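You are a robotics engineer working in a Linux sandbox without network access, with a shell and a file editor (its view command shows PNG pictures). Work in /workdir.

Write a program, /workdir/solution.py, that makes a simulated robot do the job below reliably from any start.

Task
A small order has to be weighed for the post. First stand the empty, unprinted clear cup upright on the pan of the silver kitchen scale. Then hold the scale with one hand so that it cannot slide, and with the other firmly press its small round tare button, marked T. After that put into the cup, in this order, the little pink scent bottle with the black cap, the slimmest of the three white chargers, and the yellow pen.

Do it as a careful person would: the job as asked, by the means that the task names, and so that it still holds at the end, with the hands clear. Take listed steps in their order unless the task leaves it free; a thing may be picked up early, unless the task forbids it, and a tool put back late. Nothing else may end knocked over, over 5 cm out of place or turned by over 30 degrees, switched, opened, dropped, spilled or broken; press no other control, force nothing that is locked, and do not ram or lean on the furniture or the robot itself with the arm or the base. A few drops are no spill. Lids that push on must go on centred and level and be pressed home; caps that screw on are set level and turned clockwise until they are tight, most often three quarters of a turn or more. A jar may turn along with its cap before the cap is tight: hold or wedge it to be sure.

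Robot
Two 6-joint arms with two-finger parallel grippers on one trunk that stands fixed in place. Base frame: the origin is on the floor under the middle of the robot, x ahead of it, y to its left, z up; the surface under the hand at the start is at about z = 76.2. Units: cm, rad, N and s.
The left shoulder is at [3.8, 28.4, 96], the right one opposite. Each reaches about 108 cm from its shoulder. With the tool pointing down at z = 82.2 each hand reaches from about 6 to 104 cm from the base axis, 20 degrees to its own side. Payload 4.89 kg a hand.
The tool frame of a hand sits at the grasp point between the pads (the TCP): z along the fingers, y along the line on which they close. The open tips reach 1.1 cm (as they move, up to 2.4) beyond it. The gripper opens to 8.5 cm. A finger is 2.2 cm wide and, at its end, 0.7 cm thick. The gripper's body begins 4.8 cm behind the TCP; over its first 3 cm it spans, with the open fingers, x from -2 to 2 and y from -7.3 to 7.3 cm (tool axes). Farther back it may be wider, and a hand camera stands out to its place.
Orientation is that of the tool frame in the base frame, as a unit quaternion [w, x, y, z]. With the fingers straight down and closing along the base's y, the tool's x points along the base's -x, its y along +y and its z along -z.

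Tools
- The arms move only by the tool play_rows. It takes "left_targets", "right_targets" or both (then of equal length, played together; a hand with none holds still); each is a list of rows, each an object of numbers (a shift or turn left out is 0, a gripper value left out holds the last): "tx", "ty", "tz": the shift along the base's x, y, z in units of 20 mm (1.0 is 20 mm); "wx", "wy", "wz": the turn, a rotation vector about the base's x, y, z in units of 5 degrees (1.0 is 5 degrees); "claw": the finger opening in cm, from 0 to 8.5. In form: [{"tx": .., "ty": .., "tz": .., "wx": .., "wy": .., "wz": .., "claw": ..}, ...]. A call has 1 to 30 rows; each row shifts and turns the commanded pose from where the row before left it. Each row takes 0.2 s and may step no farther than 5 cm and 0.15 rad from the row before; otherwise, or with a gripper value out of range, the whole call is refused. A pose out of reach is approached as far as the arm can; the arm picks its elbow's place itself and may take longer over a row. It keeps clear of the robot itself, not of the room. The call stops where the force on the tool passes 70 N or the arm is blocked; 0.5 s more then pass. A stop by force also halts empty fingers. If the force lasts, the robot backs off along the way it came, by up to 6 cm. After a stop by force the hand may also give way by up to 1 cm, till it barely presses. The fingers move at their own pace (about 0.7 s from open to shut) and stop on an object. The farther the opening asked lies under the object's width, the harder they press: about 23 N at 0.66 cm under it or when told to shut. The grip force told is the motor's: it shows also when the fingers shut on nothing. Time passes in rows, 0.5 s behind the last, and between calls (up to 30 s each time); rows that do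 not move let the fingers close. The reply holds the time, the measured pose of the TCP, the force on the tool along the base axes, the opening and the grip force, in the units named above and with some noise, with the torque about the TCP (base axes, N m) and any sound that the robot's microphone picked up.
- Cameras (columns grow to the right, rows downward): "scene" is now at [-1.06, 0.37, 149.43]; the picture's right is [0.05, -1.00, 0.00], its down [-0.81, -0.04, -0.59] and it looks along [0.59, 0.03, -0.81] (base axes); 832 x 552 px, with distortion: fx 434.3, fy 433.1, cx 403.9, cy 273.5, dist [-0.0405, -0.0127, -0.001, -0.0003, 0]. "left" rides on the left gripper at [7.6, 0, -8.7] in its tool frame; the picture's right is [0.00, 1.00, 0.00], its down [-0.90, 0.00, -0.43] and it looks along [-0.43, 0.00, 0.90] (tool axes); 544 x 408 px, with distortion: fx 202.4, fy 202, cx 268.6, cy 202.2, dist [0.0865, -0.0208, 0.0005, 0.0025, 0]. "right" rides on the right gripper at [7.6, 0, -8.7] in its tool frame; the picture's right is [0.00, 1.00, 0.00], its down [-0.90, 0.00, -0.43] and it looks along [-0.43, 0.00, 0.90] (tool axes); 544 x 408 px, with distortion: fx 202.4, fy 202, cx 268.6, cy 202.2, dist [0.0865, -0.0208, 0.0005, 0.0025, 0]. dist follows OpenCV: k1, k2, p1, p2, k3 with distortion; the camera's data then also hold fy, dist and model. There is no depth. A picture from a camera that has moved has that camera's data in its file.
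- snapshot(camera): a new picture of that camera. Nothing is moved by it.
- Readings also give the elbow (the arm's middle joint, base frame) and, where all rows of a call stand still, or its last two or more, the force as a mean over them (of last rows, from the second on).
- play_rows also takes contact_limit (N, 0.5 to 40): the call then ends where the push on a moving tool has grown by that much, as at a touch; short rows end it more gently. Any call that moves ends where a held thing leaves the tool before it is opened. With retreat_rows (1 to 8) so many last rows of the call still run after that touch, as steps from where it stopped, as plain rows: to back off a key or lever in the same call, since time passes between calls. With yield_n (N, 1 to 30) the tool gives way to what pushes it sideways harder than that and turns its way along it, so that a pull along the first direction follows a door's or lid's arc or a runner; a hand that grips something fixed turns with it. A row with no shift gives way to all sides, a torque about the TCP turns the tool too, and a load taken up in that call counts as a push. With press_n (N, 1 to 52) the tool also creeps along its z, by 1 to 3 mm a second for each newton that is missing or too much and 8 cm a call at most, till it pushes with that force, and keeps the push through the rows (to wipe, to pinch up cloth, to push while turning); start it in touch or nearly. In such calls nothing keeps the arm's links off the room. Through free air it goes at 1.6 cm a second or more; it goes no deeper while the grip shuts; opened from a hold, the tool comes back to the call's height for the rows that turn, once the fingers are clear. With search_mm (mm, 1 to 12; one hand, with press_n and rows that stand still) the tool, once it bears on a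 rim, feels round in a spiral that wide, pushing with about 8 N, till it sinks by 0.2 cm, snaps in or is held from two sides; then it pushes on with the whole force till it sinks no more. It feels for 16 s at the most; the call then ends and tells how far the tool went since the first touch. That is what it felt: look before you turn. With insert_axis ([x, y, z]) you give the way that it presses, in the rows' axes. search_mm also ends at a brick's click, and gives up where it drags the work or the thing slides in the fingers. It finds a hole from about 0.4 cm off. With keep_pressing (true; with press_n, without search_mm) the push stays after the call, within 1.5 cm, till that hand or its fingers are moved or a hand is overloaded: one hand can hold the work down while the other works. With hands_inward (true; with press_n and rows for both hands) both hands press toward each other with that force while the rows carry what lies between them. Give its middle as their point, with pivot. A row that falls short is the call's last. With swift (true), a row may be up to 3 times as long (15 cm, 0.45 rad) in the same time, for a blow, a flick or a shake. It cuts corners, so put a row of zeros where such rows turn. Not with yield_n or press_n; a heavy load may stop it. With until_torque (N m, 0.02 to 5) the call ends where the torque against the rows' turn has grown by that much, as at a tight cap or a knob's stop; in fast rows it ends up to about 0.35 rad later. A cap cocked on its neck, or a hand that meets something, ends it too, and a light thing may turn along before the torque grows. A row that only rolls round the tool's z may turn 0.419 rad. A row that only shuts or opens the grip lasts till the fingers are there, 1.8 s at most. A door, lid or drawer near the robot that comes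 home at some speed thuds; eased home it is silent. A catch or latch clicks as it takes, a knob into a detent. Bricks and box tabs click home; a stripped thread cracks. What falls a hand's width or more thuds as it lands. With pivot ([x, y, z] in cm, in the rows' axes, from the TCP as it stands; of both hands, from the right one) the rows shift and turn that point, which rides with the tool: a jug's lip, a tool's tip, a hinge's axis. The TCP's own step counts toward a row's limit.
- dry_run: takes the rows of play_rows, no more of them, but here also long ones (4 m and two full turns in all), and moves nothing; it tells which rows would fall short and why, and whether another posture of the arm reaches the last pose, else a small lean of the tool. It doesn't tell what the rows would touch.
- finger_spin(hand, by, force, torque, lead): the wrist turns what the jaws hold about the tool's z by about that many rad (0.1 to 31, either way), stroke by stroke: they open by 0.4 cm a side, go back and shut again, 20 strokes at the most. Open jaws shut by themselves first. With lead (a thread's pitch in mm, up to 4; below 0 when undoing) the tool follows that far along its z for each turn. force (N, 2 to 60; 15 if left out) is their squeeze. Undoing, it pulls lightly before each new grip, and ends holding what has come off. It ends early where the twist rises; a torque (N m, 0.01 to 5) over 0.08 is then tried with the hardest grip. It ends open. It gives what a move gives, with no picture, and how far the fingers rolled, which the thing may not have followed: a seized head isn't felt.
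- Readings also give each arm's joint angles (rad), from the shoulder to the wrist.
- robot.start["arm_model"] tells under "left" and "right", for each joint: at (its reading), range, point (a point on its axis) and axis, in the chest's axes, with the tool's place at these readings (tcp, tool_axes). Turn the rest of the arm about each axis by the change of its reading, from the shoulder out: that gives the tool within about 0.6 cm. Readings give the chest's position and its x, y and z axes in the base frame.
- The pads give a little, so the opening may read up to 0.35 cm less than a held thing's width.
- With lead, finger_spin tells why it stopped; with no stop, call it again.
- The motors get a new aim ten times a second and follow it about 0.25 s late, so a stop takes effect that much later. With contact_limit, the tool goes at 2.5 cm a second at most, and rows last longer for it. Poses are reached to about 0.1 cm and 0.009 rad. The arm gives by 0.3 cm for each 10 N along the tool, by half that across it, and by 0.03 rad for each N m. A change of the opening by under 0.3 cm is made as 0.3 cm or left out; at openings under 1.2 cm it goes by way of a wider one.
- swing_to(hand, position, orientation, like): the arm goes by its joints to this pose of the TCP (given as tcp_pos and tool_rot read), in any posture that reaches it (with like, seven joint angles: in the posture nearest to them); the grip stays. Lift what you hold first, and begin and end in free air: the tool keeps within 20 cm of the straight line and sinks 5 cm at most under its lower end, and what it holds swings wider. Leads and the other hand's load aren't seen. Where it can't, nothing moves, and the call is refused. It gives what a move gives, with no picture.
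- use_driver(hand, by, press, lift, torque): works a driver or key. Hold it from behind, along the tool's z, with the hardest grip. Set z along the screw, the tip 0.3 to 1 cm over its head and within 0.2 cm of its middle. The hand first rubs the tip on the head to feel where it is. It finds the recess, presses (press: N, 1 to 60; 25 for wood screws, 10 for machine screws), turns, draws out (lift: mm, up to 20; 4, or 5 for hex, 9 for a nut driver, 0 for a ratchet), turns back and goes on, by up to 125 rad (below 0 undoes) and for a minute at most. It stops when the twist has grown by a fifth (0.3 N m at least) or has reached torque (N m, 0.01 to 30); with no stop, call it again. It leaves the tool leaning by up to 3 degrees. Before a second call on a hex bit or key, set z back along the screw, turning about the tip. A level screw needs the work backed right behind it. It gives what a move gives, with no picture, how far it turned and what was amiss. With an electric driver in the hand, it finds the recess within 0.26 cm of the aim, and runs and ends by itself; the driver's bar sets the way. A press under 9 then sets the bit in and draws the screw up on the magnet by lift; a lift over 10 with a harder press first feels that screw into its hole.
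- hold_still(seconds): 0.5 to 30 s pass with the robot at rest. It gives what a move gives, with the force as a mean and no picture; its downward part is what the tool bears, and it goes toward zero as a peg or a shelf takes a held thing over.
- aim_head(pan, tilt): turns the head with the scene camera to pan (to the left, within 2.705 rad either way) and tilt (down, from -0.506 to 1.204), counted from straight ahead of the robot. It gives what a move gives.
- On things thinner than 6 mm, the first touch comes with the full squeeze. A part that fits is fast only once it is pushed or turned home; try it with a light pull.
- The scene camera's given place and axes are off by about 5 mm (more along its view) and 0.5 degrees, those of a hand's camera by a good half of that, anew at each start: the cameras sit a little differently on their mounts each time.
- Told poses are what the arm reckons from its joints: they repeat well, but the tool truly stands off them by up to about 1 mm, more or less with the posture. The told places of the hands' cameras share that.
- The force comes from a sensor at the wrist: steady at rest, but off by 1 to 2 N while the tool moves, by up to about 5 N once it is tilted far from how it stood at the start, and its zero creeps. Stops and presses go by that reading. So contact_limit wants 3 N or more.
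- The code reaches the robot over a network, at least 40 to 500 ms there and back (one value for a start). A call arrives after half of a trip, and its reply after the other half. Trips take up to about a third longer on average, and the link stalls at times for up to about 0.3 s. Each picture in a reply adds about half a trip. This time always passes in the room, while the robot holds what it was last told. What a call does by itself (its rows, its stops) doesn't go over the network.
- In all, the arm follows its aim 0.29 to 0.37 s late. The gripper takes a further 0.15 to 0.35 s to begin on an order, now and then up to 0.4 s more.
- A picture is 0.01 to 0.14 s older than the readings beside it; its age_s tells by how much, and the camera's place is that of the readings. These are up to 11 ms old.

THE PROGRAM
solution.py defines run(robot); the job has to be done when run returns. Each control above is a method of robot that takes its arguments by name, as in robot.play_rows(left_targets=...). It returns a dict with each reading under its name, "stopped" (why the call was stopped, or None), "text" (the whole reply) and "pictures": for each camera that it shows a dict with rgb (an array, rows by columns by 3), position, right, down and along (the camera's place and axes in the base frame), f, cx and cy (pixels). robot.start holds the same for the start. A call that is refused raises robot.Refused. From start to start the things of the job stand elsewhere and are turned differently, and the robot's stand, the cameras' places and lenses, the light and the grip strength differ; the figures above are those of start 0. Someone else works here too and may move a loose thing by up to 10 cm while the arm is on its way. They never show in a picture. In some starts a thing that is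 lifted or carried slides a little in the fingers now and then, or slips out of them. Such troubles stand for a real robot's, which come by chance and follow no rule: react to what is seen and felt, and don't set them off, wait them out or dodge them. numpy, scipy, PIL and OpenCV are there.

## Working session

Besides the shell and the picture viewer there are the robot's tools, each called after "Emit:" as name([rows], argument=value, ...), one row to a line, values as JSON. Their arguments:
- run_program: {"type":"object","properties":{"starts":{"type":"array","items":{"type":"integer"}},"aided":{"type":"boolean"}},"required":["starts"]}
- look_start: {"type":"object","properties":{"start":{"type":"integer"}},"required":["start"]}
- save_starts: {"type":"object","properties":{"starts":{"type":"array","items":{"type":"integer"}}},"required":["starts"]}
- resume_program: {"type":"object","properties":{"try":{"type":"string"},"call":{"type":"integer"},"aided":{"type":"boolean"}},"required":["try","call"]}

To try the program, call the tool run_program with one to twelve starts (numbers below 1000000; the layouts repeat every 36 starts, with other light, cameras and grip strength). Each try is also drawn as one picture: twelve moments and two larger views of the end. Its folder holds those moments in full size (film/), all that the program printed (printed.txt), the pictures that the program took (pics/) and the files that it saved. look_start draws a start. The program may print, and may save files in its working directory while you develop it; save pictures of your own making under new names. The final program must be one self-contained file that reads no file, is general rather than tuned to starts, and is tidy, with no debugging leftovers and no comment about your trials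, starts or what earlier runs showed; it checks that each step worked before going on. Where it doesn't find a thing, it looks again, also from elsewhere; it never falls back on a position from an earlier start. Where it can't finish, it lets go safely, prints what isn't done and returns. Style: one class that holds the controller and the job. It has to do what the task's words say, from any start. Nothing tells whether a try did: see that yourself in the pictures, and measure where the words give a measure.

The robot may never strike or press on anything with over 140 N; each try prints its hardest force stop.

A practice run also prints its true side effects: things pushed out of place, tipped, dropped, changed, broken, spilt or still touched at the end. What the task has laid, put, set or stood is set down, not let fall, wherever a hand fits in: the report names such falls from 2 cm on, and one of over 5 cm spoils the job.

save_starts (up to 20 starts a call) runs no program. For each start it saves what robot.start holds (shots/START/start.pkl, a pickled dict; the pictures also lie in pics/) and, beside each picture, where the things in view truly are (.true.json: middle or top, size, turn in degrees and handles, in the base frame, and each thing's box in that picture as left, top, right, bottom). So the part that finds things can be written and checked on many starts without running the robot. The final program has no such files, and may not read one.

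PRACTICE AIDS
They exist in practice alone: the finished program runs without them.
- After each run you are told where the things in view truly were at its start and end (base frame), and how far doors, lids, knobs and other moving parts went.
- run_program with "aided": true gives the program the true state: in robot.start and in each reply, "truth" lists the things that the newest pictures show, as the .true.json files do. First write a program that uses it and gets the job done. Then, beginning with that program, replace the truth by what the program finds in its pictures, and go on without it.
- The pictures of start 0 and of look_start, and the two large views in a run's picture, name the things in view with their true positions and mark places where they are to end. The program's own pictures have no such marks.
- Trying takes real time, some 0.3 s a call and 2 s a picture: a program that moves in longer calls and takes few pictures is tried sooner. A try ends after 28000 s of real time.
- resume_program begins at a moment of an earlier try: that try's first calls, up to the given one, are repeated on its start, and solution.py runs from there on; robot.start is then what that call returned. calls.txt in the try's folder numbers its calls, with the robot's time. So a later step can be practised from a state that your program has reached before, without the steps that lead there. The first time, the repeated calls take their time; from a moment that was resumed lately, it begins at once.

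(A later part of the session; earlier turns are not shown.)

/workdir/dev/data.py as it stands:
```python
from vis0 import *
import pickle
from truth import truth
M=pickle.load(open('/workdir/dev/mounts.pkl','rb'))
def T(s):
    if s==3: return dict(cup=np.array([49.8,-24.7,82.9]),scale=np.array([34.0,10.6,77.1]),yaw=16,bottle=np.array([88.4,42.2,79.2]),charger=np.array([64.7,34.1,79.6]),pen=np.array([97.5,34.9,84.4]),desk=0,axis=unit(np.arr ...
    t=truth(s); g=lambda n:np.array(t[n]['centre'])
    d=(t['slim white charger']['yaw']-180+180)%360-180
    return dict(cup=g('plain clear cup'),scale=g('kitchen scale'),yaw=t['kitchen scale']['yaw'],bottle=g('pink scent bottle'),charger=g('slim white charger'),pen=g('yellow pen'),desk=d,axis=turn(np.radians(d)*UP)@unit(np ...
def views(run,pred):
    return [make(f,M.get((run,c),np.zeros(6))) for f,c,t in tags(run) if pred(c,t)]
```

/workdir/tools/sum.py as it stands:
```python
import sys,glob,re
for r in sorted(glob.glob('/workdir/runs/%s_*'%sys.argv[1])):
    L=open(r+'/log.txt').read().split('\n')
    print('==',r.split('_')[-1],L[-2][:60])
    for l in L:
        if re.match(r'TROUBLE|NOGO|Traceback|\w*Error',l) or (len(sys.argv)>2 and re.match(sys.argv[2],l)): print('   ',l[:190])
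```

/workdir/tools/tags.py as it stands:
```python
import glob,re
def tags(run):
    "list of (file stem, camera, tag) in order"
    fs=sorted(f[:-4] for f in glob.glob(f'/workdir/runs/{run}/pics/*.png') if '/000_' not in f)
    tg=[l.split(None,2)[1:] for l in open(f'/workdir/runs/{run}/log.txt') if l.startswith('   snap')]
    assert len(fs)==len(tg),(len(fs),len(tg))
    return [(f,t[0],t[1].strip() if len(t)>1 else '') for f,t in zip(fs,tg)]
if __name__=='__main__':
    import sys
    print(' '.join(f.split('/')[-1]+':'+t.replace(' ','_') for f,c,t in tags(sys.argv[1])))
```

Emit:
run_program(starts=[1069,1070,1071,1072,1073,1074,1075,1076,1077,1078,1079,1097], aided=true)

```text
start 1069: the program ran to its end; ended at 481 s after 212 calls; force stops 0; side effects: none; picture: runs/020_start1069/film.png
truly, at the start (base frame, cm): plain clear cup middle [41.1, -32.6, 82.9], turned -36.0 degrees; kitchen scale pan top [32.9, 6.3, 78.0], turned -77.0 degrees; kitchen scale middle [31.1, 5.9, 77.1], turned -77.0 degrees; kitchen scale tare button middle [24.0, -1.5, 78.1], slid to -0.0 (shut 0.0, open 0.2); pink scent bottle middle [83.4, 37.2, 79.2], turned -90.0 degrees; slim white charger middle [59.7, 29.1, 79.6], turned 180.0 degrees; yellow pen middle [92.5, 29.9, 84.4], turned -91.0 degrees; spray button middle [80.7, 32.0, 98.0], slid to -0.0 (shut 0.0, open 0.6); small white charger middle [59.3, 20.4, 80.5], turned 80.0 degrees; long coiled cable middle [58.5, 20.0, 80.0], turned -90.0 degrees; big white charger middle [66.5, 25.8, 81.2], turned -149.0 degrees; narrow coiled cable middle [53.7, 22.5, 78.4], turned 90.0 degrees; charger cable plug middle [70.1, 28.0, 81.2], turned -149.0 degrees; magenta basket middle [62.7, 21.4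, 79.9], turned -90.0 degrees; flat white case middle [54.4, 22.8, 77.3], turned -90.0 degrees; vitamin box middle [70.0, 17.2, 81.4], turned -93.0 degrees
truly, at the end (base frame, cm): plain clear cup middle [30.0, 5.7, 84.7], turned -37.0 degrees; kitchen scale pan top [32.9, 6.3, 78.0], turned -77.0 degrees; kitchen scale middle [31.1, 5.9, 77.1], turned -77.0 degrees; kitchen scale tare button middle [24.0, -1.5, 78.1], slid to -0.0 (shut 0.0, open 0.2); pink scent bottle middle [31.7, 4.4, 81.4], turned -29.0 degrees; slim white charger middle [29.8, 6.1, 79.4], turned 47.0 degrees; yellow pen middle [32.6, 6.0, 85.7], turned -143.0 degrees; big mostly teal gum bag middle [65.1, 44.1, 82.5], turned -90.0 degrees; gum packet middle [66.2, 62.5, 82.3], turned -62.0 degrees; calculator middle [57.0, -58.0, 77.2], turned -98.0 degrees; flat empty bag middle [56.1, -44.0, 76.4]; gum packet middle [69.2, 61.0, 82.5], turned -72.0 degrees; gum packet middle [63.3, 59.0, 78.3], turned 150.0 degrees; gum packet middle [62.9, 64.2, 79.5], turned -74.0 degrees; gum packet middle [68.1, 61.9, 81.2], turned 140.0 degrees; gum packet middle [65.7, 64.2, 80.3], turned 118.0 degrees
truly, parts that move: kitchen scale tare button slides from 0 (shut) to 2 (open) mm: -0 at the start, -0 to -0 on the way, -0 at the end; spray button slides from 0 (shut) to 6 (open) mm: -0 at the start, -0 to -0 on the way, -0 at the end
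The order is weighed.

start 1070: the program ran to its end; ended at 390 s after 210 calls; force stops 0; side effects: none; picture: runs/020_start1070/film.png
truly, at the start (base frame, cm): plain clear cup middle [37.1, -42.8, 82.9], turned -30.0 degrees; kitchen scale pan top [39.8, 8.1, 78.0], turned -162.0 degrees; kitchen scale middle [39.2, 9.8, 77.1], turned -162.0 degrees; kitchen scale tare button middle [31.3, 16.2, 78.1], slid to -0.0 (shut 0.0, open 0.2); pink scent bottle middle [88.4, 37.2, 79.2], turned -90.0 degrees; slim white charger middle [64.7, 29.1, 79.6], turned 180.0 degrees; yellow pen middle [97.5, 29.9, 84.4], turned -91.0 degrees; spray button middle [85.7, 32.0, 98.0], slid to -0.0 (shut 0.0, open 0.6); big mostly teal gum bag middle [70.1, 44.1, 82.5], turned -90.0 degrees; black mouse middle [62.2, 35.1, 78.0], turned -87.0 degrees; big white charger middle [71.5, 25.8, 81.2], turned -149.0 degrees; charger cable plug middle [75.1, 28.0, 81.2], turned -149.0 degrees; small white charger middle [64.3, 20.4, 80.5], turned 80.0 degrees; short coiled cable middle [72.7, 27.2, 79.2], turned -50.0 degrees; long coiled cable middle [63.5, 20.0, 80.0], turned -90.0 degrees; narrow coiled cable middle [58.7, 22.5, 78.4], turned 90.0 degrees
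truly, at the end (base frame, cm): plain clear cup middle [39.2, 8.3, 84.7], turned -34.0 degrees; kitchen scale middle [39.2, 9.8, 77.1], turned -162.0 degrees; kitchen scale tare button middle [31.3, 16.2, 78.1], slid to -0.0 (shut 0.0, open 0.2); pink scent bottle middle [40.6, 9.7, 81.4], turned -26.0 degrees; slim white charger middle [40.2, 7.3, 81.4], turned -16.0 degrees; yellow pen middle [39.1, 6.8, 85.3], turned 144.0 degrees; big mostly teal gum bag middle [70.1, 44.1, 82.5], turned -90.0 degrees; calculator middle [62.0, -58.0, 77.2], turned -98.0 degrees; flat empty bag middle [61.1, -44.0, 76.4]; gum packet middle [71.2, 62.5, 82.3], turned -62.0 degrees; gum packet middle [68.3, 59.0, 78.3], turned 150.0 degrees; gum packet middle [67.9, 64.2, 79.5], turned -74.0 degrees; gum packet middle [74.2, 61.0, 82.5], turned -72.0 degrees; gum packet middle [66.1, 65.5, 78.3], turned -159.0 degrees; gum packet middle [70.7, 64.2, 80.3], turned 118.0 degrees; gum packet middle [73.1, 61.9, 81.2], turned 140.0 degrees
truly, parts that move: kitchen scale tare button slides from 0 (shut) to 2 (open) mm: -0 at the start, -0 to 2 on the way, -0 at the end; spray button slides from 0 (shut) to 6 (open) mm: -0 at the start, -0 to -0 on the way, -0 at the end
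The order is weighed.

start 1071: the program ran to its end; ended at 412 s after 221 calls; force stops 0; side effects: none; picture: runs/020_start1071/film.png
truly, at the start (base frame, cm): plain clear cup middle [25.6, -28.2, 82.9], turned -164.0 degrees; kitchen scale pan top [29.9, 11.5, 78.0], turned -21.0 degrees; kitchen scale middle [29.2, 9.8, 77.1], turned -21.0 degrees; kitchen scale tare button middle [31.2, -0.2, 78.1], slid to -0.0 (shut 0.0, open 0.2); pink scent bottle middle [83.4, 37.2, 79.2], turned -90.0 degrees; slim white charger middle [59.7, 29.1, 79.6], turned 180.0 degrees; yellow pen middle [92.5, 29.9, 84.4], turned -91.0 degrees; gum packet middle [52.7, -12.0, 76.9], turned -81.0 degrees; gum packet middle [52.7, -17.9, 76.9], turned -93.0 degrees; gum packet middle [55.6, -12.0, 76.9], turned -83.0 degrees; gum packet middle [55.6, -17.9, 76.9], turned -92.0 degrees; white gum tray middle [57.0, -12.0, 77.7], turned -90.0 degrees; gum packet middle [58.5, -12.0, 76.9], turned -92.0 degrees; gum packet middle [58.5, -17.9, 76.9], turned -97.0 degrees; gum packet middle [61.4, -12.0, 76.9], turned -95.0 degrees; gum packet middle [61.4, -17.9, 76.9], turned -94.0 degrees
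truly, at the end (base frame, cm): plain clear cup middle [30.5, 11.0, 84.7], turned -157.0 degrees; kitchen scale pan top [29.9, 11.5, 78.0], turned -21.0 degrees; kitchen scale middle [29.2, 9.8, 77.1], turned -21.0 degrees; kitchen scale tare button middle [31.2, -0.2, 78.1], slid to -0.0 (shut 0.0, open 0.2); pink scent bottle middle [31.4, 11.4, 81.4], turned -17.0 degrees; slim white charger middle [30.4, 9.2, 81.4], turned -93.0 degrees; yellow pen middle [28.3, 8.3, 86.1], turned -146.0 degrees; big mostly teal gum bag middle [65.0, 44.2, 82.5], turned -90.0 degrees; gum packet middle [66.1, 62.5, 82.3], turned -62.0 degrees; calculator middle [57.0, -58.0, 77.2], turned -98.0 degrees; flat empty bag middle [56.1, -44.0, 76.4]; gum packet middle [69.2, 61.0, 82.5], turned -72.0 degrees; gum packet middle [63.3, 59.0, 78.3], turned 150.0 degrees; gum packet middle [62.8, 64.2, 79.5], turned -74.0 degrees; gum packet middle [68.0, 61.9, 81.2], turned 140.0 degrees; gum packet middle [65.7, 64.2, 80.3], turned 118.0 degrees
truly, parts that move: kitchen scale tare button slides from 0 (shut) to 2 (open) mm: -0 at the start, -0 to -0 on the way, -0 at the end; spray button slides from 0 (shut) to 6 (open) mm: -0 at the start, -0 to -0 on the way, -0 at the end
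The order is weighed.

start 1072: the program ran to its end; ended at 404 s after 212 calls; force stops 0; side effects: none; picture: runs/020_start1072/film.png
truly, at the start (base frame, cm): plain clear cup middle [28.8, -36.0, 82.9], turned 125.0 degrees; kitchen scale pan top [31.0, 0.4, 78.0], turned -155.0 degrees; kitchen scale middle [30.2, 2.0, 77.1], turned -155.0 degrees; kitchen scale tare button middle [21.6, 7.4, 78.1], slid to -0.0 (shut 0.0, open 0.2); pink scent bottle middle [83.4, 37.2, 79.2], turned -90.0 degrees; slim white charger middle [59.7, 29.1, 79.6], turned 180.0 degrees; yellow pen middle [92.5, 29.9, 84.4], turned -91.0 degrees; spray button middle [80.7, 32.0, 98.0], slid to -0.0 (shut 0.0, open 0.6); small white charger middle [59.3, 20.4, 80.5], turned 80.0 degrees; long coiled cable middle [58.5, 20.0, 80.0], turned -90.0 degrees; narrow coiled cable middle [53.7, 22.5, 78.4], turned 90.0 degrees; big white charger middle [66.5, 25.9, 81.2], turned -149.0 degrees; flat white case middle [54.4, 22.8, 77.3], turned -90.0 degrees; black mouse middle [57.2, 35.1, 78.0], turned -87.0 degrees; lime plastic token middle [48.2, 22.4, 76.4], turned -90.0 degrees; magenta basket middle [62.7, 21.4, 79.9], turned -90.0 degrees
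truly, at the end (base frame, cm): plain clear cup middle [31.0, 0.6, 84.7], turned 125.0 degrees; kitchen scale middle [30.2, 2.0, 77.1], turned -155.0 degrees; kitchen scale tare button middle [21.6, 7.4, 78.1], slid to -0.0 (shut 0.0, open 0.2); pink scent bottle middle [32.7, -0.6, 81.4], turned -33.0 degrees; slim white charger middle [30.7, 1.0, 79.4], turned 60.0 degrees; yellow pen middle [33.4, 1.1, 85.6], turned -158.0 degrees; big mostly teal gum bag middle [65.0, 44.2, 82.5], turned -90.0 degrees; gum packet middle [66.1, 62.5, 82.3], turned -62.0 degrees; calculator middle [57.0, -58.0, 77.2], turned -98.0 degrees; gum packet middle [69.2, 61.0, 82.5], turned -72.0 degrees; flat empty bag middle [56.1, -44.0, 76.4]; gum packet middle [63.3, 59.0, 78.3], turned 150.0 degrees; gum packet middle [62.8, 64.2, 79.5], turned -74.0 degrees; gum packet middle [68.0, 61.9, 81.2], turned 140.0 degrees; gum packet middle [65.7, 64.2, 80.3], turned 118.0 degrees; gum packet middle [61.1, 65.5, 78.3], turned -159.0 degrees
truly, parts that move: kitchen scale tare button slides from 0 (shut) to 2 (open) mm: -0 at the start, -0 to -0 on the way, -0 at the end; spray button slides from 0 (shut) to 6 (open) mm: -0 at the start, -0 to -0 on the way, -0 at the end
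The order is weighed.

start 1073: the program ran to its end; ended at 402 s after 211 calls; force stops 0; side effects: none; picture: runs/020_start1073/film.png
truly, at the start (base frame, cm): 
truly, at the end (base frame, cm): plain clear cup middle [37.7, 10.7, 84.7], turned -112.0 degrees; kitchen scale pan top [38.1, 10.3, 78.0], turned -136.0 degrees; kitchen scale middle [36.8, 11.6, 77.1], turned -136.0 degrees; kitchen scale tare button middle [26.9, 14.0, 78.1], slid to -0.0 (shut 0.0, open 0.2); pink scent bottle middle [39.6, 9.8, 81.4], turned -33.0 degrees; slim white charger middle [37.3, 11.0, 79.4], turned 69.0 degrees; yellow pen middle [40.6, 11.2, 85.9], turned -134.0 degrees; big mostly teal gum bag middle [70.1, 49.1, 82.5], turned -90.0 degrees; calculator middle [62.0, -53.0, 77.2], turned -98.0 degrees; black mouse middle [62.2, 40.1, 78.0], turned -87.0 degrees; flat empty bag middle [61.1, -39.0, 76.4]; gum packet middle [71.2, 67.5, 82.3], turned -62.0 degrees; gum packet middle [68.3, 64.0, 78.3], turned 150.0 degrees; gum packet middle [67.9, 69.2, 79.5], turned -74.0 degrees; gum packet middle [74.2, 66.0, 82.5], turned -72.0 degrees; gum packet middle [72.4, 59.9, 78.3], turned -130.0 degrees
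truly, parts that move: kitchen scale tare button slides from 0 (shut) to 2 (open) mm: -0 at the start, -0 to -0 on the way, -0 at the end; spray button slides from 0 (shut) to 6 (open) mm: -0 at the start, -0 to -0 on the way, -0 at the end
The order is weighed.

start 1074: the program ran to its end; ended at 398 s after 211 calls; force stops 0; side effects: none; picture: runs/020_start1074/film.png
truly, at the start (base frame, cm): plain clear cup middle [26.8, -24.2, 82.9], turned -35.0 degrees; kitchen scale pan top [32.9, 7.7, 78.0], turned 73.0 degrees; kitchen scale middle [34.6, 7.2, 77.1], turned 73.0 degrees; kitchen scale tare button middle [44.4, 9.9, 78.1], slid to -0.0 (shut 0.0, open 0.2); pink scent bottle middle [83.4, 37.2, 79.2], turned -90.0 degrees; slim white charger middle [59.7, 29.1, 79.6], turned 180.0 degrees; yellow pen middle [92.5, 29.9, 84.4], turned -91.0 degrees; spray button middle [80.7, 32.0, 98.0], slid to -0.0 (shut 0.0, open 0.6); big mostly teal gum bag middle [65.1, 44.1, 82.5], turned -90.0 degrees; gum packet middle [52.6, -17.9, 76.9], turned -93.0 degrees; gum packet middle [55.5, -17.9, 76.9], turned -92.0 degrees; gum packet middle [52.6, -12.0, 76.9], turned -81.0 degrees; gum packet middle [58.4, -17.9, 76.9], turned -97.0 degrees; gum packet middle [55.5, -12.0, 76.9], turned -83.0 degrees; white gum tray middle [57.0, -12.0, 77.7], turned -90.0 degrees; gum packet middle [58.4, -12.0, 76.9], turned -92.0 degrees
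truly, at the end (base frame, cm): plain clear cup middle [32.6, 7.4, 84.7], turned -28.0 degrees; kitchen scale pan top [32.9, 7.7, 78.0], turned 73.0 degrees; kitchen scale middle [34.6, 7.2, 77.1], turned 73.0 degrees; kitchen scale tare button middle [44.4, 9.9, 78.1], slid to -0.0 (shut 0.0, open 0.2); pink scent bottle middle [34.5, 6.4, 81.4], turned -31.0 degrees; slim white charger middle [32.4, 7.9, 79.4], turned 49.0 degrees; yellow pen middle [35.3, 8.0, 85.7], turned -146.0 degrees; big mostly teal gum bag middle [65.1, 44.1, 82.5], turned -90.0 degrees; gum packet middle [66.2, 62.5, 82.3], turned -62.0 degrees; calculator middle [57.0, -58.0, 77.2], turned -98.0 degrees; flat empty bag middle [56.1, -44.0, 76.4]; gum packet middle [69.2, 61.0, 82.5], turned -72.0 degrees; gum packet middle [63.3, 59.0, 78.3], turned 150.0 degrees; gum packet middle [62.9, 64.2, 79.5], turned -74.0 degrees; gum packet middle [68.1, 61.9, 81.2], turned 140.0 degrees; gum packet middle [65.7, 64.2, 80.3], turned 118.0 degrees
truly, parts that move: kitchen scale tare button slides from 0 (shut) to 2 (open) mm: -0 at the start, -0 to -0 on the way, -0 at the end; spray button slides from 0 (shut) to 6 (open) mm: -0 at the start, -0 to -0 on the way, -0 at the end
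The order is weighed.

start 1075: the program did not end by itself; ended at 301 s after 148 calls; force stops 0; side effects: none; picture: runs/020_start1075/film.png
truly, at the start (base frame, cm): plain clear cup middle [31.0, -36.4, 82.9], turned 58.0 degrees; kitchen scale pan top [37.2, 5.2, 78.0], turned 178.0 degrees; kitchen scale middle [37.3, 7.0, 77.1], turned 178.0 degrees; kitchen scale tare button middle [32.1, 15.8, 78.1], slid to -0.0 (shut 0.0, open 0.2); pink scent bottle middle [83.4, 37.2, 79.2], turned -90.0 degrees; slim white charger middle [59.7, 29.1, 79.6], turned 180.0 degrees; yellow pen middle [92.5, 29.9, 84.4], turned -91.0 degrees; spray button middle [80.7, 32.0, 98.0], slid to -0.0 (shut 0.0, open 0.6); small white charger middle [59.3, 20.4, 80.5], turned 80.0 degrees; long coiled cable middle [58.5, 20.0, 80.0], turned -90.0 degrees; narrow coiled cable middle [53.7, 22.5, 78.4], turned 90.0 degrees; gum packet middle [58.4, -17.9, 76.9], turned -97.0 degrees; big white charger middle [66.5, 25.8, 81.2], turned -149.0 degrees; flat white case middle [54.4, 22.8, 77.3], turned -90.0 degrees; gum packet middle [61.3, -17.9, 76.9], turned -94.0 degrees; gum packet middle [55.5, -17.9, 76.9], turned -92.0 degrees
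truly, at the end (base frame, cm): plain clear cup middle [37.2, 5.4, 84.7], turned 51.0 degrees; kitchen scale pan top [37.2, 5.2, 78.0], turned 178.0 degrees; kitchen scale middle [37.3, 7.0, 77.1], turned 178.0 degrees; kitchen scale tare button middle [32.1, 15.8, 78.1], slid to -0.0 (shut 0.0, open 0.2); pink scent bottle middle [38.6, 4.5, 81.4], turned -43.0 degrees; slim white charger middle [59.7, 29.1, 79.6], turned 180.0 degrees; yellow pen middle [92.5, 29.9, 84.4], turned -91.0 degrees; small white charger middle [59.3, 20.4, 80.5], turned 80.0 degrees; long coiled cable middle [58.5, 20.0, 80.0], turned -90.0 degrees; narrow coiled cable middle [53.7, 22.5, 78.4], turned 90.0 degrees; big white charger middle [66.5, 25.8, 81.2], turned -149.0 degrees; flat white case middle [54.4, 22.8, 77.3], turned -90.0 degrees; black mouse middle [57.2, 35.1, 78.0], turned -87.0 degrees; spray button middle [80.7, 32.0, 98.0], slid to -0.0 (shut 0.0, open 0.6); magenta basket middle [62.7, 21.4, 79.9], turned -90.0 degrees; charger cable plug middle [70.1, 28.0, 81.2], turned -149.0 degrees
truly, parts that move: kitchen scale tare button slides from 0 (shut) to 2 (open) mm: -0 at the start, -0 to -0 on the way, -0 at the end; spray button slides from 0 (shut) to 6 (open) mm: -0 at the start, -0 to -0 on the way, -0 at the end

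start 1076: the program ran to its end; ended at 538 s after 251 calls; force stops 0; side effects: none; picture: runs/020_start1076/film.png
truly, at the start (base frame, cm): plain clear cup middle [37.8, -38.6, 82.9], turned 15.0 degrees; kitchen scale pan top [33.5, 1.4, 78.0], turned 63.0 degrees; kitchen scale middle [35.1, 0.6, 77.1], turned 63.0 degrees; kitchen scale tare button middle [45.3, 1.5, 78.1], slid to -0.0 (shut 0.0, open 0.2); pink scent bottle middle [88.4, 37.2, 79.2], turned -90.0 degrees; slim white charger middle [64.7, 29.1, 79.6], turned 180.0 degrees; yellow pen middle [97.5, 29.9, 84.4], turned -91.0 degrees; small white charger middle [64.3, 20.4, 80.5], turned 80.0 degrees; narrow coiled cable middle [58.7, 22.5, 78.4], turned 90.0 degrees; long coiled cable middle [63.5, 20.0, 80.0], turned -90.0 degrees; lime plastic token middle [53.2, 22.4, 76.4], turned -90.0 degrees; flat white case middle [59.4, 22.8, 77.3], turned -90.0 degrees; spray button middle [85.7, 32.0, 98.0], slid to -0.0 (shut 0.0, open 0.6); big white charger middle [71.5, 25.8, 81.2], turned -149.0 degrees; magenta basket middle [67.7, 21.4, 79.9], turned -90.0 degrees; silver tin middle [65.4, 17.8, 77.9], turned -90.0 degrees
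truly, at the end (base frame, cm): plain clear cup middle [34.1, 1.3, 84.7], turned 5.0 degrees; kitchen scale middle [35.1, 0.6, 77.1], turned 63.0 degrees; kitchen scale tare button middle [45.3, 1.5, 78.1], slid to -0.0 (shut 0.0, open 0.2); pink scent bottle middle [34.4, 0.6, 81.3], turned -39.0 degrees; slim white charger middle [36.1, 1.0, 83.4], turned 78.0 degrees; yellow pen middle [35.9, 2.0, 85.4], turned -157.0 degrees; big mostly teal gum bag middle [70.1, 44.1, 82.5], turned -90.0 degrees; calculator middle [62.0, -58.0, 77.2], turned -98.0 degrees; flat empty bag middle [61.1, -44.0, 76.4]; gum packet middle [71.2, 62.5, 82.3], turned -62.0 degrees; gum packet middle [68.3, 59.0, 78.3], turned 150.0 degrees; gum packet middle [67.9, 64.2, 79.5], turned -74.0 degrees; gum packet middle [74.2, 61.0, 82.5], turned -72.0 degrees; gum packet middle [66.1, 65.5, 78.3], turned -159.0 degrees; black mouse middle [62.2, 35.1, 78.0], turned -87.0 degrees; gum packet middle [70.7, 64.2, 80.3], turned 118.0 degrees
truly, parts that move: kitchen scale tare button slides from 0 (shut) to 2 (open) mm: -0 at the start, -0 to -0 on the way, -0 at the end; spray button slides from 0 (shut) to 6 (open) mm: -0 at the start, -0 to -0 on the way, -0 at the end
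Could not yet put the pink scent bottle into the cup: the pink scent bottle slipped out of the fingers.
The order is weighed.

start 1077: the program ran to its end; ended at 421 s after 234 calls; force stops 0; side effects: none; picture: runs/020_start1077/film.png
truly, at the start (base frame, cm): plain clear cup middle [34.6, -37.2, 82.9], turned -91.0 degrees; kitchen scale pan top [35.3, 1.2, 78.0], turned -86.0 degrees; kitchen scale middle [33.5, 1.1, 77.1], turned -86.0 degrees; kitchen scale tare button middle [25.4, -5.1, 78.1], slid to -0.0 (shut 0.0, open 0.2); pink scent bottle middle [88.4, 42.2, 79.2], turned -90.0 degrees; slim white charger middle [64.7, 34.1, 79.6], turned 180.0 degrees; yellow pen middle [97.5, 34.9, 84.4], turned -91.0 degrees; gum packet middle [57.7, -12.9, 76.9], turned -93.0 degrees; small white charger middle [64.3, 25.4, 80.5], turned 80.0 degrees; gum packet middle [60.6, -12.9, 76.9], turned -92.0 degrees; long coiled cable middle [63.5, 25.0, 80.0], turned -90.0 degrees; narrow coiled cable middle [58.7, 27.5, 78.4], turned 90.0 degrees; gum packet middle [57.7, -7.0, 76.9], turned -81.0 degrees; gum packet middle [63.5, -12.9, 76.9], turned -97.0 degrees; gum packet middle [60.6, -7.0, 76.9], turned -83.0 degrees; white gum tray middle [62.0, -7.0, 77.7], turned -90.0 degrees
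truly, at the end (base frame, cm): plain clear cup middle [35.4, 1.7, 84.7], turned -91.0 degrees; kitchen scale middle [33.5, 1.1, 77.1], turned -86.0 degrees; kitchen scale tare button middle [25.4, -5.1, 78.1], slid to -0.0 (shut 0.0, open 0.2); pink scent bottle middle [37.3, 0.7, 81.4], turned -25.0 degrees; slim white charger middle [35.1, 2.1, 79.4], turned 61.0 degrees; yellow pen middle [37.8, 2.4, 85.7], turned -92.0 degrees; big mostly teal gum bag middle [70.0, 49.2, 82.5], turned -90.0 degrees; calculator middle [62.0, -53.0, 77.2], turned -98.0 degrees; black mouse middle [62.2, 40.1, 78.0], turned -87.0 degrees; flat empty bag middle [61.1, -39.0, 76.4]; gum packet middle [71.1, 67.5, 82.3], turned -62.0 degrees; gum packet middle [68.3, 64.0, 78.3], turned 150.0 degrees; gum packet middle [67.8, 69.2, 79.5], turned -74.0 degrees; gum packet middle [74.2, 66.0, 82.5], turned -72.0 degrees; gum packet middle [72.4, 60.0, 78.3], turned -130.0 degrees; gum packet middle [73.0, 66.9, 81.2], turned 140.0 degrees
truly, parts that move: kitchen scale tare button slides from 0 (shut) to 2 (open) mm: -0 at the start, -0 to -0 on the way, -0 at the end; spray button slides from 0 (shut) to 6 (open) mm: -0 at the start, -0 to -0 on the way, -0 at the end
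The order is weighed.

start 1078: the program ran to its end; ended at 388 s after 214 calls; force stops 0; side effects: none; picture: runs/020_start1078/film.png
truly, at the start (base frame, cm): plain clear cup middle [35.4, -41.4, 82.9], turned 140.0 degrees; kitchen scale pan top [32.8, 2.8, 78.0], turned -1.0 degrees; kitchen scale middle [32.8, 1.0, 77.1], turned -1.0 degrees; kitchen scale tare button middle [38.1, -7.7, 78.1], slid to -0.0 (shut 0.0, open 0.2); pink scent bottle middle [83.4, 37.2, 79.2], turned -90.0 degrees; slim white charger middle [59.7, 29.1, 79.6], turned 180.0 degrees; yellow pen middle [92.5, 29.9, 84.4], turned -91.0 degrees; spray button middle [80.7, 32.0, 98.0], slid to -0.0 (shut 0.0, open 0.6); small white charger middle [59.3, 20.4, 80.5], turned 80.0 degrees; long coiled cable middle [58.5, 20.0, 80.0], turned -90.0 degrees; narrow coiled cable middle [53.7, 22.5, 78.4], turned 90.0 degrees; big white charger middle [66.5, 25.8, 81.2], turned -149.0 degrees; flat white case middle [54.4, 22.8, 77.3], turned -90.0 degrees; magenta basket middle [62.7, 21.4, 79.9], turned -90.0 degrees; silver tin middle [60.4, 17.8, 77.9], turned -90.0 degrees; vitamin box middle [70.0, 17.2, 81.4], turned -93.0 degrees
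truly, at the end (base frame, cm): plain clear cup middle [32.5, 2.8, 84.7], turned 137.0 degrees; kitchen scale middle [32.8, 1.0, 77.1], turned -1.0 degrees; kitchen scale tare button middle [38.1, -7.7, 78.1], slid to -0.0 (shut 0.0, open 0.2); pink scent bottle middle [33.0, 2.9, 81.3], turned -62.0 degrees; slim white charger middle [32.1, 0.8, 81.4], turned -97.0 degrees; yellow pen middle [34.3, 3.1, 85.4], turned -127.0 degrees; big mostly teal gum bag middle [65.1, 44.1, 82.5], turned -90.0 degrees; gum packet middle [66.2, 62.5, 82.3], turned -62.0 degrees; calculator middle [57.0, -58.0, 77.2], turned -98.0 degrees; flat empty bag middle [56.1, -44.0, 76.4]; gum packet middle [69.2, 61.0, 82.5], turned -72.0 degrees; gum packet middle [63.3, 59.0, 78.3], turned 150.0 degrees; gum packet middle [62.9, 64.2, 79.5], turned -74.0 degrees; gum packet middle [68.1, 61.9, 81.2], turned 140.0 degrees; gum packet middle [65.7, 64.2, 80.3], turned 118.0 degrees; gum packet middle [61.1, 65.5, 78.3], turned -159.0 degrees
truly, parts that move: kitchen scale tare button slides from 0 (shut) to 2 (open) mm: -0 at the start, -0 to -0 on the way, -0 at the end; spray button slides from 0 (shut) to 6 (open) mm: -0 at the start, -0 to -0 on the way, -0 at the end
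The order is weighed.

start 1079: the program ran to its end; ended at 872 s after 438 calls; force stops 0; side effects: cup high tipped; scent vial on the floor; scent vial/cap on the floor; cup high was dropped, not set down; picture: runs/020_start1079/film.png
truly, at the start (base frame, cm): plain clear cup middle [43.6, -30.2, 82.9], turned -71.0 degrees; kitchen scale pan top [39.9, 6.6, 78.0], turned -28.0 degrees; kitchen scale middle [39.0, 5.0, 77.1], turned -28.0 degrees; kitchen scale tare button middle [39.7, -5.2, 78.1], slid to -0.0 (shut 0.0, open 0.2); pink scent bottle middle [88.4, 42.2, 79.2], turned -90.0 degrees; slim white charger middle [64.7, 34.1, 79.6], turned 180.0 degrees; yellow pen middle [97.5, 34.9, 84.4], turned -91.0 degrees; small white charger middle [64.3, 25.4, 80.5], turned 80.0 degrees; long coiled cable middle [63.5, 25.0, 80.0], turned -90.0 degrees; narrow coiled cable middle [58.7, 27.5, 78.4], turned 90.0 degrees; spray button middle [85.7, 37.0, 98.0], slid to -0.0 (shut 0.0, open 0.6); big white charger middle [71.5, 30.8, 81.2], turned -149.0 degrees; flat white case middle [59.4, 27.8, 77.3], turned -90.0 degrees; magenta basket middle [67.7, 26.4, 79.9], turned -90.0 degrees; silver tin middle [65.4, 22.8, 77.9], turned -90.0 degrees; lime plastic token middle [53.2, 27.4, 76.4], turned -90.0 degrees
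truly, at the end (base frame, cm): plain clear cup middle [34.7, 22.6, 81.5], turned -158.0 degrees; kitchen scale pan top [39.9, 6.6, 78.0], turned -28.0 degrees; kitchen scale middle [39.0, 5.0, 77.1], turned -28.0 degrees; kitchen scale tare button middle [39.7, -5.2, 78.1], slid to -0.0 (shut 0.0, open 0.2); slim white charger middle [64.7, 34.1, 79.6], turned 180.0 degrees; yellow pen middle [97.5, 34.9, 84.4], turned -91.0 degrees; big mostly teal gum bag middle [70.1, 49.1, 82.5], turned -90.0 degrees; calculator middle [62.0, -53.0, 77.2], turned -98.0 degrees; black mouse middle [62.2, 40.1, 78.0], turned -87.0 degrees; flat empty bag middle [61.1, -39.0, 76.4]; gum packet middle [71.2, 67.5, 82.3], turned -62.0 degrees; gum packet middle [68.3, 64.0, 78.3], turned 150.0 degrees; gum packet middle [67.9, 69.2, 79.5], turned -74.0 degrees; gum packet middle [74.2, 66.0, 82.5], turned -72.0 degrees; gum packet middle [73.3, 67.6, 82.0], turned 170.0 degrees; gum packet middle [72.4, 59.9, 78.3], turned -130.0 degrees
truly, parts that move: kitchen scale tare button slides from 0 (shut) to 2 (open) mm: -0 at the start, -0 to -0 on the way, -0 at the end; spray button slides from 0 (shut) to 6 (open) mm: -0 at the start, -0 to -0 on the way, -0 at the end
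Could not yet stand the cup on the scale: the cup has moved.
Could not yet put the pink scent bottle into the cup: the clear cup is nowhere to be seen.
Not done: put the pink scent bottle into the cup; put the slim white charger into the cup; put the yellow pen into the cup.

start 1097: the program ran to its end; ended at 924 s after 473 calls; force stops 0; side effects: pen on the floor; gum orange was pushed out of place; picture: runs/020_start1097/film.png
truly, at the start (base frame, cm): plain clear cup middle [96.5, -48.7, 82.9], turned 147.0 degrees; kitchen scale pan top [72.1, -19.4, 78.0], turned 141.0 degrees; kitchen scale middle [73.3, -18.0, 77.1], turned 141.0 degrees; kitchen scale tare button middle [74.4, -7.8, 78.1], slid to -0.0 (shut 0.0, open 0.2); pink scent bottle middle [82.2, 42.9, 79.2], turned -45.0 degrees; slim white charger middle [71.1, 20.4, 79.6], turned -135.0 degrees; yellow pen middle [93.8, 44.1, 84.4], turned -46.0 degrees; big mostly teal gum bag middle [64.3, 34.8, 82.5], turned -45.0 degrees; black mouse middle [65.1, 22.8, 78.0], turned -42.0 degrees; spray button middle [83.9, 37.3, 98.0], slid to -0.0 (shut 0.0, open 0.6); narrow coiled cable middle [71.6, 11.5, 78.4], turned 135.0 degrees; long coiled cable middle [76.7, 13.1, 80.0], turned -45.0 degrees; small white charger middle [77.0, 13.9, 80.5], turned 125.0 degrees; flat white case middle [71.8, 12.2, 77.3], turned -45.0 degrees; lime plastic token middle [67.8, 7.5, 76.4], turned -45.0 degrees; big white charger middle [78.3, 22.9, 81.2], turned -104.0 degrees
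truly, at the end (base frame, cm): plain clear cup middle [72.5, -19.4, 84.7], turned 144.0 degrees; kitchen scale pan top [72.1, -19.4, 78.0], turned 141.0 degrees; kitchen scale middle [73.3, -18.0, 77.1], turned 141.0 degrees; kitchen scale tare button middle [74.4, -7.8, 78.1], slid to -0.0 (shut 0.0, open 0.2); pink scent bottle middle [74.3, -20.6, 81.4], turned -28.0 degrees; slim white charger middle [72.1, -19.3, 79.4], turned -125.0 degrees; yellow pen middle [32.4, -35.0, 0.5], turned -1.0 degrees; part filled bag middle [52.8, 56.6, 82.4]; gum packet middle [52.1, 48.5, 82.3], turned -17.0 degrees; gum packet middle [55.3, 49.6, 82.5], turned -27.0 degrees; gum packet middle [53.5, 50.1, 82.0], turned -145.0 degrees; gum packet middle [48.8, 52.3, 80.7], turned -75.0 degrees; gum packet middle [51.7, 56.1, 80.9], turned 115.0 degrees; gum packet middle [50.6, 49.4, 80.3], turned 163.0 degrees; gum packet middle [45.3, 56.2, 80.5], turned -127.0 degrees; gum packet middle [58.5, 50.9, 81.8], turned -165.0 degrees
truly, parts that move: kitchen scale tare button slides from 0 (shut) to 2 (open) mm: -0 at the start, -0 to -0 on the way, -0 at the end; spray button slides from 0 (shut) to 6 (open) mm: -0 at the start, -0 to -0 on the way, -0 at the end
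Could not yet stand the cup on the scale: the cup has moved.
Could not yet put the slim white charger into the cup: something is in the way at the slim white charger.
Could not yet put the yellow pen into the cup: the left hand did not get where it was sent.
Could not yet put the yellow pen into the cup: the yellow pen is not in the cup.
Could not yet put the yellow pen into the cup: the yellow pen is nowhere to be seen.
Not done: put the yellow pen into the cup.
```

```bash
cd /workdir && python tools/sum.py 020 'PRESS|DISPLAY' | cut -c1-170; tail -5 runs/020_start1075/log.txt; cat runs/020_start1075/printed.txt; tail -3 runs/020_start1075/calls.txt; ls runs/020_start1075
```

```text
== start1069 END t 480.4 cpu 107.1
    DISPLAY max 0.69 width 3.85 diff 
    PRESS left 14 [21.38 9.75 80.53] [-1.3 1.4 13.4] [0.3 0.2 0.2] None
    PRESS right 22 [23.9 -1.41 80.61] [-0.9 1.3 13.1] [-0.2 -0.9 20.9] None
    DISPLAY max 0.64 width 2.8 diff 
    DISPLAY max 0.58 width 4.0 diff True
    DISPLAY max 0.69 width 3.95 diff True
    DISPLAY max 0.68 width 4.0 diff True
== start1070 END t 389.4 cpu 105.37
    DISPLAY max 0.44 width 3.75 diff 
    PRESS left 14 [42.92 20.29 80.6] [-3.6 0.6 11.8] [0.1 -0.2 -0.1] None
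    PRESS right 22 [31.44 16.53 80.63] [-4.0 1.4 14.5] [-0.5 -6.0 22.9] None
    DISPLAY max 0.38 width 2.85 diff 
    DISPLAY max 0.36 width 3.95 diff True
    DISPLAY max 0.43 width 3.7 diff True
    DISPLAY max 0.39 width 4.0 diff True
== start1071 END t 411.8 cpu 108.21
    DISPLAY max 0.4 width 3.9 diff 
    NOGO right [31.06 -0.31 79.9] [-0.2 0.35 -0.91]
    PRESS left 14 [20.08 4.12 80.65] [-2.6 2.1 13.9] [0.0 0.4 1.7] None
    PRESS right 22 [31.04 -0.15 80.63] [-2.0 2.1 13.8] [-4.1 -2.1 24.3] None
    DISPLAY max 0.38 width 2.9 diff 
    DISPLAY max 0.42 width 4.0 diff True
    DISPLAY max 0.46 width 3.75 diff True
    DISPLAY max 0.44 width 4.0 diff True
== start1072 END t 403.7 cpu 106.6
    DISPLAY max 0.84 width 3.9 diff 
    PRESS left 14 [32.23 12.58 80.64] [-3.3 1.9 13.4] [-0.4 -0.2 0.2] None
    PRESS right 22 [21.57 7.71 80.61] [-2.7 2.1 12.8] [-0.9 -4.1 23.0] None
    DISPLAY max 0.8 width 2.85 diff 
    DISPLAY max 0.84 width 4.0 diff True
    DISPLAY max 0.79 width 3.95 diff True
    DISPLAY max 0.77 width 4.0 diff True
== start1073 END t 401.4 cpu 105.32
    DISPLAY max 0.55 width 3.9 diff 
    PRESS left 14 [35.17 22.25 80.61] [-2.3 -0.7 12.9] [0.0 0.0 0.3] None
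    PRESS right 22 [26.76 14.04 80.61] [-2.4 -0.3 15.6] [-0.5 -5.4 22.5] None
    DISPLAY max 0.51 width 2.85 diff 
    DISPLAY max 0.55 width 3.9 diff True
    DISPLAY max 0.53 width 3.9 diff True
    DISPLAY max 0.62 width 3.95 diff True
== start1074 END t 397.8 cpu 104.48
    DISPLAY max 0.46 width 3.85 diff 
    PRESS right 14 [40.99 -1.54 80.63] [-0.5 0.1 0.0] [-3.7 -0.6 14.3] None
    PRESS left 22 [44.57 9.76 80.62] [-5.1 1.0 21.7] [-2.9 -0.5 13.7] None
    DISPLAY max 0.45 width 2.85 diff 
    DISPLAY max 0.44 width 3.95 diff True
    DISPLAY max 0.49 width 3.8 diff True
    DISPLAY max 0.48 width 4.0 diff True
== start1075    snap left logged/add/pick/seek/sight/look_round 47
    DISPLAY max 0.44 width 3.85 diff 
    NOGO right [32.13 15.94 79.9] [0.38 -0.14 -0.91]
    PRESS right 14 [43.82 15.49 80.63] [0.2 0.0 -0.4] [-2.8 -3.4 14.0] None
    PRESS left 22 [32.27 15.88 80.63] [-4.3 3.0 21.9] [-2.3 -2.7 13.8] None
    DISPLAY max 0.46 width 2.8 diff 
    DISPLAY max 0.51 width 3.9 diff True
== start1076 END t 537.9 cpu 122.05
    DISPLAY max 0.39 width 3.85 diff 
    PRESS right 14 [40.01 -8.87 80.62] [-0.3 -0.6 0.8] [-2.2 0.1 14.0] None
    PRESS left 22 [45.41 1.3 80.6] [-3.7 -0.1 22.0] [-1.1 0.1 13.1] None
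    DISPLAY max 0.34 width 2.85 diff 
    TROUBLE RuntimeError('the pink scent bottle slipped out of the fingers')
    DISPLAY max 0.35 width 2.85 diff False
    DISPLAY max 0.36 width 4.0 diff True
    DISPLAY max 0.37 width 3.95 diff True
    DISPLAY max 0.39 width 4.0 diff True
== start1077 END t 420.5 cpu 119.35
    DISPLAY max 0.29 width 3.8 diff 
    PRESS left 14 [24.19 6.69 80.62] [-0.9 0.5 15.9] [0.3 0.0 0.3] None
    PRESS right 22 [25.24 -4.87 80.56] [-0.3 0.3 13.2] [-1.8 -0.6 22.0] None
    DISPLAY max 0.27 width 2.85 diff 
    DISPLAY max 0.29 width 3.9 diff True
    DISPLAY max 0.34 width 3.8 diff True
    DISPLAY max 0.39 width 3.95 diff True
== start1078 END t 388.3 cpu 106.11
    DISPLAY max 0.52 width 3.95 diff 
    PRESS right 14 [26.36 -7.45 80.62] [-0.2 0.2 0.1] [0.4 -1.9 12.4] None
    PRESS left 22 [38.0 -7.93 80.62] [-2.7 5.0 22.5] [1.2 -2.6 14.6] None
    DISPLAY max 0.53 width 2.85 diff 
    DISPLAY max 0.57 width 4.05 diff True
    DISPLAY max 0.56 width 3.95 diff True
    DISPLAY max 0.55 width 4.0 diff True
== start1079 END t 871.6 cpu 246.66
    TROUBLE RuntimeError('the cup has moved')
    DISPLAY max 0.46 width 3.8 diff 
    PRESS left 14 [29.36 0.32 80.63] [-2.1 2.8 14.0] [-0.1 0.6 0.2] None
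    PRESS right 22 [39.52 -5.17 80.66] [-1.0 2.6 13.2] [-4.7 0.0 20.7] None
    DISPLAY max 0.49 width 2.8 diff 
    TROUBLE LookupError('the clear cup is nowhere to be seen')
== start1097 END t 923.7 cpu 246.77
    TROUBLE RuntimeError('the cup has moved')
    DISPLAY max 0.56 width 3.8 diff 
    PRESS right 14 [84.13 -15.63 80.52] [0.1 -0.8 0.2] [-3.0 -0.5 13.2] None
    PRESS left 22 [74.56 -7.95 80.61] [-6.6 1.0 22.3] [-1.7 -0.6 13.8] None
    DISPLAY max 0.47 width 2.85 diff 
    DISPLAY max 0.52 width 3.95 diff True
    TROUBLE RuntimeError('something is in the way at the slim white charger')
    DISPLAY max 0.56 width 3.8 diff True
    TROUBLE RuntimeError('the left hand did not get where it was sent')
    DISPLAY max 0.66 width 3.7 diff False
    TROUBLE RuntimeError('the yellow pen is not in the cup')
    DISPLAY max 0.57 width 3.75 diff False
    TROUBLE LookupError('the yellow pen is nowhere to be seen')
   snap left logged/add/pick/seek/sight/look_round 45
go l [58.73 30.6 105.0] [0.11 -0.03 -0.99] e0.09 F [-0.9 -0.2 0.4] w 8.5 t 298.1 
   snap left logged/add/pick/seek/sight/look_round 46
go l [53.17 28.83 105.0] [0.12 -0.02 -0.99] e0.05 F [-0.5 -0.2 0.4] w 8.5 t 300.0 
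   snap left logged/add/pick/seek/sight/look_round 47
146 298.4 s snapshot
147 300.0 s play_rows
148 300.4 s snapshot
calls.txt
film
film.png
log.txt
pics
printed.txt
solution.py
```

```bash
cd /workdir && cat dev/off.py; ls runs/020_start1075/pics | tail -8; grep -n "mount" runs/020_start1075/log.txt; tail -22 runs/020_start1075/log.txt; free -m
```

```text
import sys; sys.path[:0]=['/workdir','/workdir/tools','/workdir/dev']
import pickle, time, json, glob, re
import numpy as np, cv2
import job
from job import *
import cam
from tags import tags
from data import T, RUNS
np.set_printoptions(precision=2, suppress=True, linewidth=200)
class Fake:
    class Refused(Exception): pass
    def __init__(s, start): s.start=pickle.load(open(f'/workdir/shots/{start%36}/start.pkl','rb'))
def view(J,f,w=8.5):
    c=f.split('_')[-1]
    J.state=dict(J.state,left_opening=w,right_opening=w); v=J.develop(c,cam.load(f)); v.file=f
    if c=='scene': J.balance('scene',[v])
    return v
def old(run):
    s=int(run.split('start')[1]); J=Weighing(Fake(s)); M=pickle.load(open('/workdir/dev/mounts.pkl','rb'))
    J.tags=tags(run)
    for h in SIDE:
        J.mount[h]=M[run,h]; V=[view(J,f) for f,c,t in J.tags if c==h and t=='survey']; J.balance(h,V); J.album+=V
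    J.scene=[view(J,f) for f,c,t in J.tags if c=='scene' and t=='survey'][0]
    J.get=lambda tag,w=8.5:[view(J,f,w) for f,c,t in J.tags if t.startswith(tag)]
    t=J.t=T(s)
    J.known[SCALE]=Record(centre=np.r_[t['scale'][:2],78],axes=J.turn(UP,t['yaw']))
    J.known[CUP]=Record(centre=J.on_scale(PAN)+CUP_HEIGHT*UP,axes=np.eye(3))
    return J
def want(t,name):
    lv=Weighing.level
    return {BOTTLE:(t['bottle'],UP),PEN:(t['pen']+5.4*t['axis'],t['axis']),CHARGER:(t['charger']+.8*lv(t['desk']),-lv(t['desk']))}[name]
def describe(J,g):
    z=g.axes[:,2]; y=g.axes[:,1]
    return 'pos %s z %s y %s w %.1f+%.1f cost %.2f'%(g.position,z,y,g.width,g.play,g.cost)
def drawmap(J,name,g=None,h=12,k=7):
    cell=.35; H=J.height_map(name,cell); c=J.known[name].centre
    i,j=((c[:2]-h-WORK_AREA[0])/cell).astype(int); n=int(2*h/cell); o=WORK_AREA[0]+np.array([i,j])*cell
    M=np.full((n,n),TABLE); B=H[i:i+n,j:j+n]; M[:B.shape[0],:B.shape[1]]=B
    im=cv2.applyColorMap(np.clip((M-c[2]+8)/20*255,0,255).astype(np.uint8),cv2.COLORMAP_TURBO); im[M<=TABLE+.01]=0
    im=cv2.resize(im[::-1,::-1],None,fx=k,fy=k,interpolation=cv2.INTER_NEAREST)
    px=lambda p:(int((n-.5-(p[1]-o[1])/cell)*k),int((n-.5-(p[0]-o[0])/cell)*k))
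    for b in J.placed(J.item_balls(name),c,J.known[name].axes): cv2.circle(im,px(b),int(b[3]/cell*k),(160,160,160),1)
    if g:
        room=J.clearance(name); B=J.placed(J.hand_balls(g.width+g.play),g.position,g.axes)
        for b,r in zip(B,room(B)):
            if b[3]<3: cv2.circle(im,px(b),int(b[3]/cell*k),(255,255,255) if r>.3 else (255,0,255),1)
        cv2.putText(im,'%.2f'%g.cost,(5,20),0,.6,(255,255,255),2)
    return im
def new(run):
    "job with the calibration of a logged run; J.v(n) gives snapshot n"
    s=int(run.split('start')[1]); J=Weighing(Fake(s)); D=pickle.load(open(f'/workdir/runs/{run}/snaps.pkl','rb'))
    J.mount.update(D['mount']); J.gain.update(D['gain']); J.snaps=D['snaps']; J.inks=D['inks']
    fs=sorted(f[:-4] for f in glob.glob(f'/workdir/runs/{run}/pics/*.png') if '/000_' not in f); assert len(fs)==len(J.snaps)
    J.files=fs; J.v=lambda n:view(J,fs[n],J.snaps[n]['w'] or 0)
    J.idx=lambda *words:[n for n,p in enumerate(J.snaps) if all(w in p['tag']+' '+p['camera'] for w in words)]
    def at(n): J.known={k:Record(centre=c,axes=a,score=1) for k,(c,a) in J.snaps[n]['known'].items()}
    J.at=at
    try: J.t=T(s%36)
    except Exception: J.t=None
    return J
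def overlay(J,name,v,f,h=40,k=4):
    u=J.project(v,f.centre[None])[0]; x0,y0=int(u[0])-h,int(u[1])-h
    im=np.clip((v.rgb*J.gain[v.camera]/5.5),0,1)**.7*255
    im=cv2.copyMakeBorder(im.astype(np.uint8)[...,::-1],400,400,400,400,0)[y0+400:y0+400+2*h,x0+400:x0+400+2*h]
    if im.shape[:2]!=(2*h,2*h): return np.zeros((2*h*k,2*h*k,3),np.uint8)
    im=cv2.resize(im,None,fx=k,fy=k,interpolation=cv2.INTER_CUBIC)
    for pts,*_ in J.shape(name):
        p=(J.project(v,pts@f.axes.T+f.centre)-[x0,y0]+.5)*k
        cv2.polylines(im,[cv2.convexHull(p.astype(np.int32))],True,(0,255,0))
    cv2.putText(im,'%.2f'%f.score,(4,16),0,.55,(0,255,255),2); return im
173_scene.json
173_scene.png
176_left.json
176_left.png
178_left.json
178_left.png
181_left.json
181_left.png
15:mount left [-0.11 0.11 -0.4 0.23 -0.03 0.35]
29:mount right [0.0 -0.07 -0.12 0.58 0.2 0.02]
go l [38.18 4.82 105.0] [0.43 -0.25 -0.87] e0.05 F [-1.0 0.7 1.0] w 3.43 t 267.1 
go l [34.71 11.61 105.0] [0.01 -0.0 -1.0] e0.04 F [-0.2 -0.3 0.1] w 8.5 t 269.2 
   snap left logged/add/has_arrived/inspect/look_round 41
go l [38.55 16.22 105.0] [-0.0 -0.0 -1.0] e0.06 F [-0.2 0.1 0.2] w 8.5 t 271.1 
   snap left logged/add/has_arrived/inspect/look_round 42
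      TRUTH pink scent bottle [83.4 37.2 79.2] -> [38.6 4.5 81.4] -43.0 0
go l [32.78 17.11 105.0] [-0.0 0.0 -1.0] e0.06 F [0.0 0.1 -0.6] w 8.5 t 272.9 
   snap left logged/add/has_arrived/inspect/look_round 43
DETECT scale 3 0.88 [37.26 7.04 78.0] [-1.0 0.03 -0.0] | 0.53 [34.58 34.33 78.0] [-1.0 -0.01 -0.0]
DETECT clear cup 3 0.70 [37.19 5.47 91.47]  | 0.19 [44.4 -1.35 91.32]  | 0.15 [40.71 -0.42 91.46] 
DISPLAY max 0.51 width 3.9 diff True
DETECT pink scent bottle 3 0.28 [38.88 3.9 81.73] [-0.07 0.17 0.98] | 0.04 [37.18 7.34 82.67] [0.42 -0.8 0.43]
STEP put the slim white charger into the cup
go l [48.0 52.0 112.0] [0.0 0.0 -1.0] e0.05 F [0.2 -0.5 0.9] w 8.5 t 283.6 
   snap scene logged/add/pick/overview 44
DETECT slim white charger 12 0.77 [60.56 29.14 79.8] [-1.0 -0.01 0.03] | 0.67 [92.06 63.98 83.87] [-0.02 -1.0 -0.0] | 0.67 [92.77 65.88 83.02] [0.05 -0.99 -0.1]
go l [57.35 24.76 105.0] [0.1 -0.02 -0.99] e0.08 F [-0.2 0.4 0.1] w 8.5 t 296.2 
   snap left logged/add/pick/seek/sight/look_round 45
go l [58.73 30.6 105.0] [0.11 -0.03 -0.99] e0.09 F [-0.9 -0.2 0.4] w 8.5 t 298.1 
   snap left logged/add/pick/seek/sight/look_round 46
go l [53.17 28.83 105.0] [0.12 -0.02 -0.99] e0.05 F [-0.5 -0.2 0.4] w 8.5 t 300.0 
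   snap left logged/add/pick/seek/sight/look_round 47
               total        used        free      shared  buff/cache   available
Mem:            3984         354        3616          13         240        3630
Swap:              0           0           0
```

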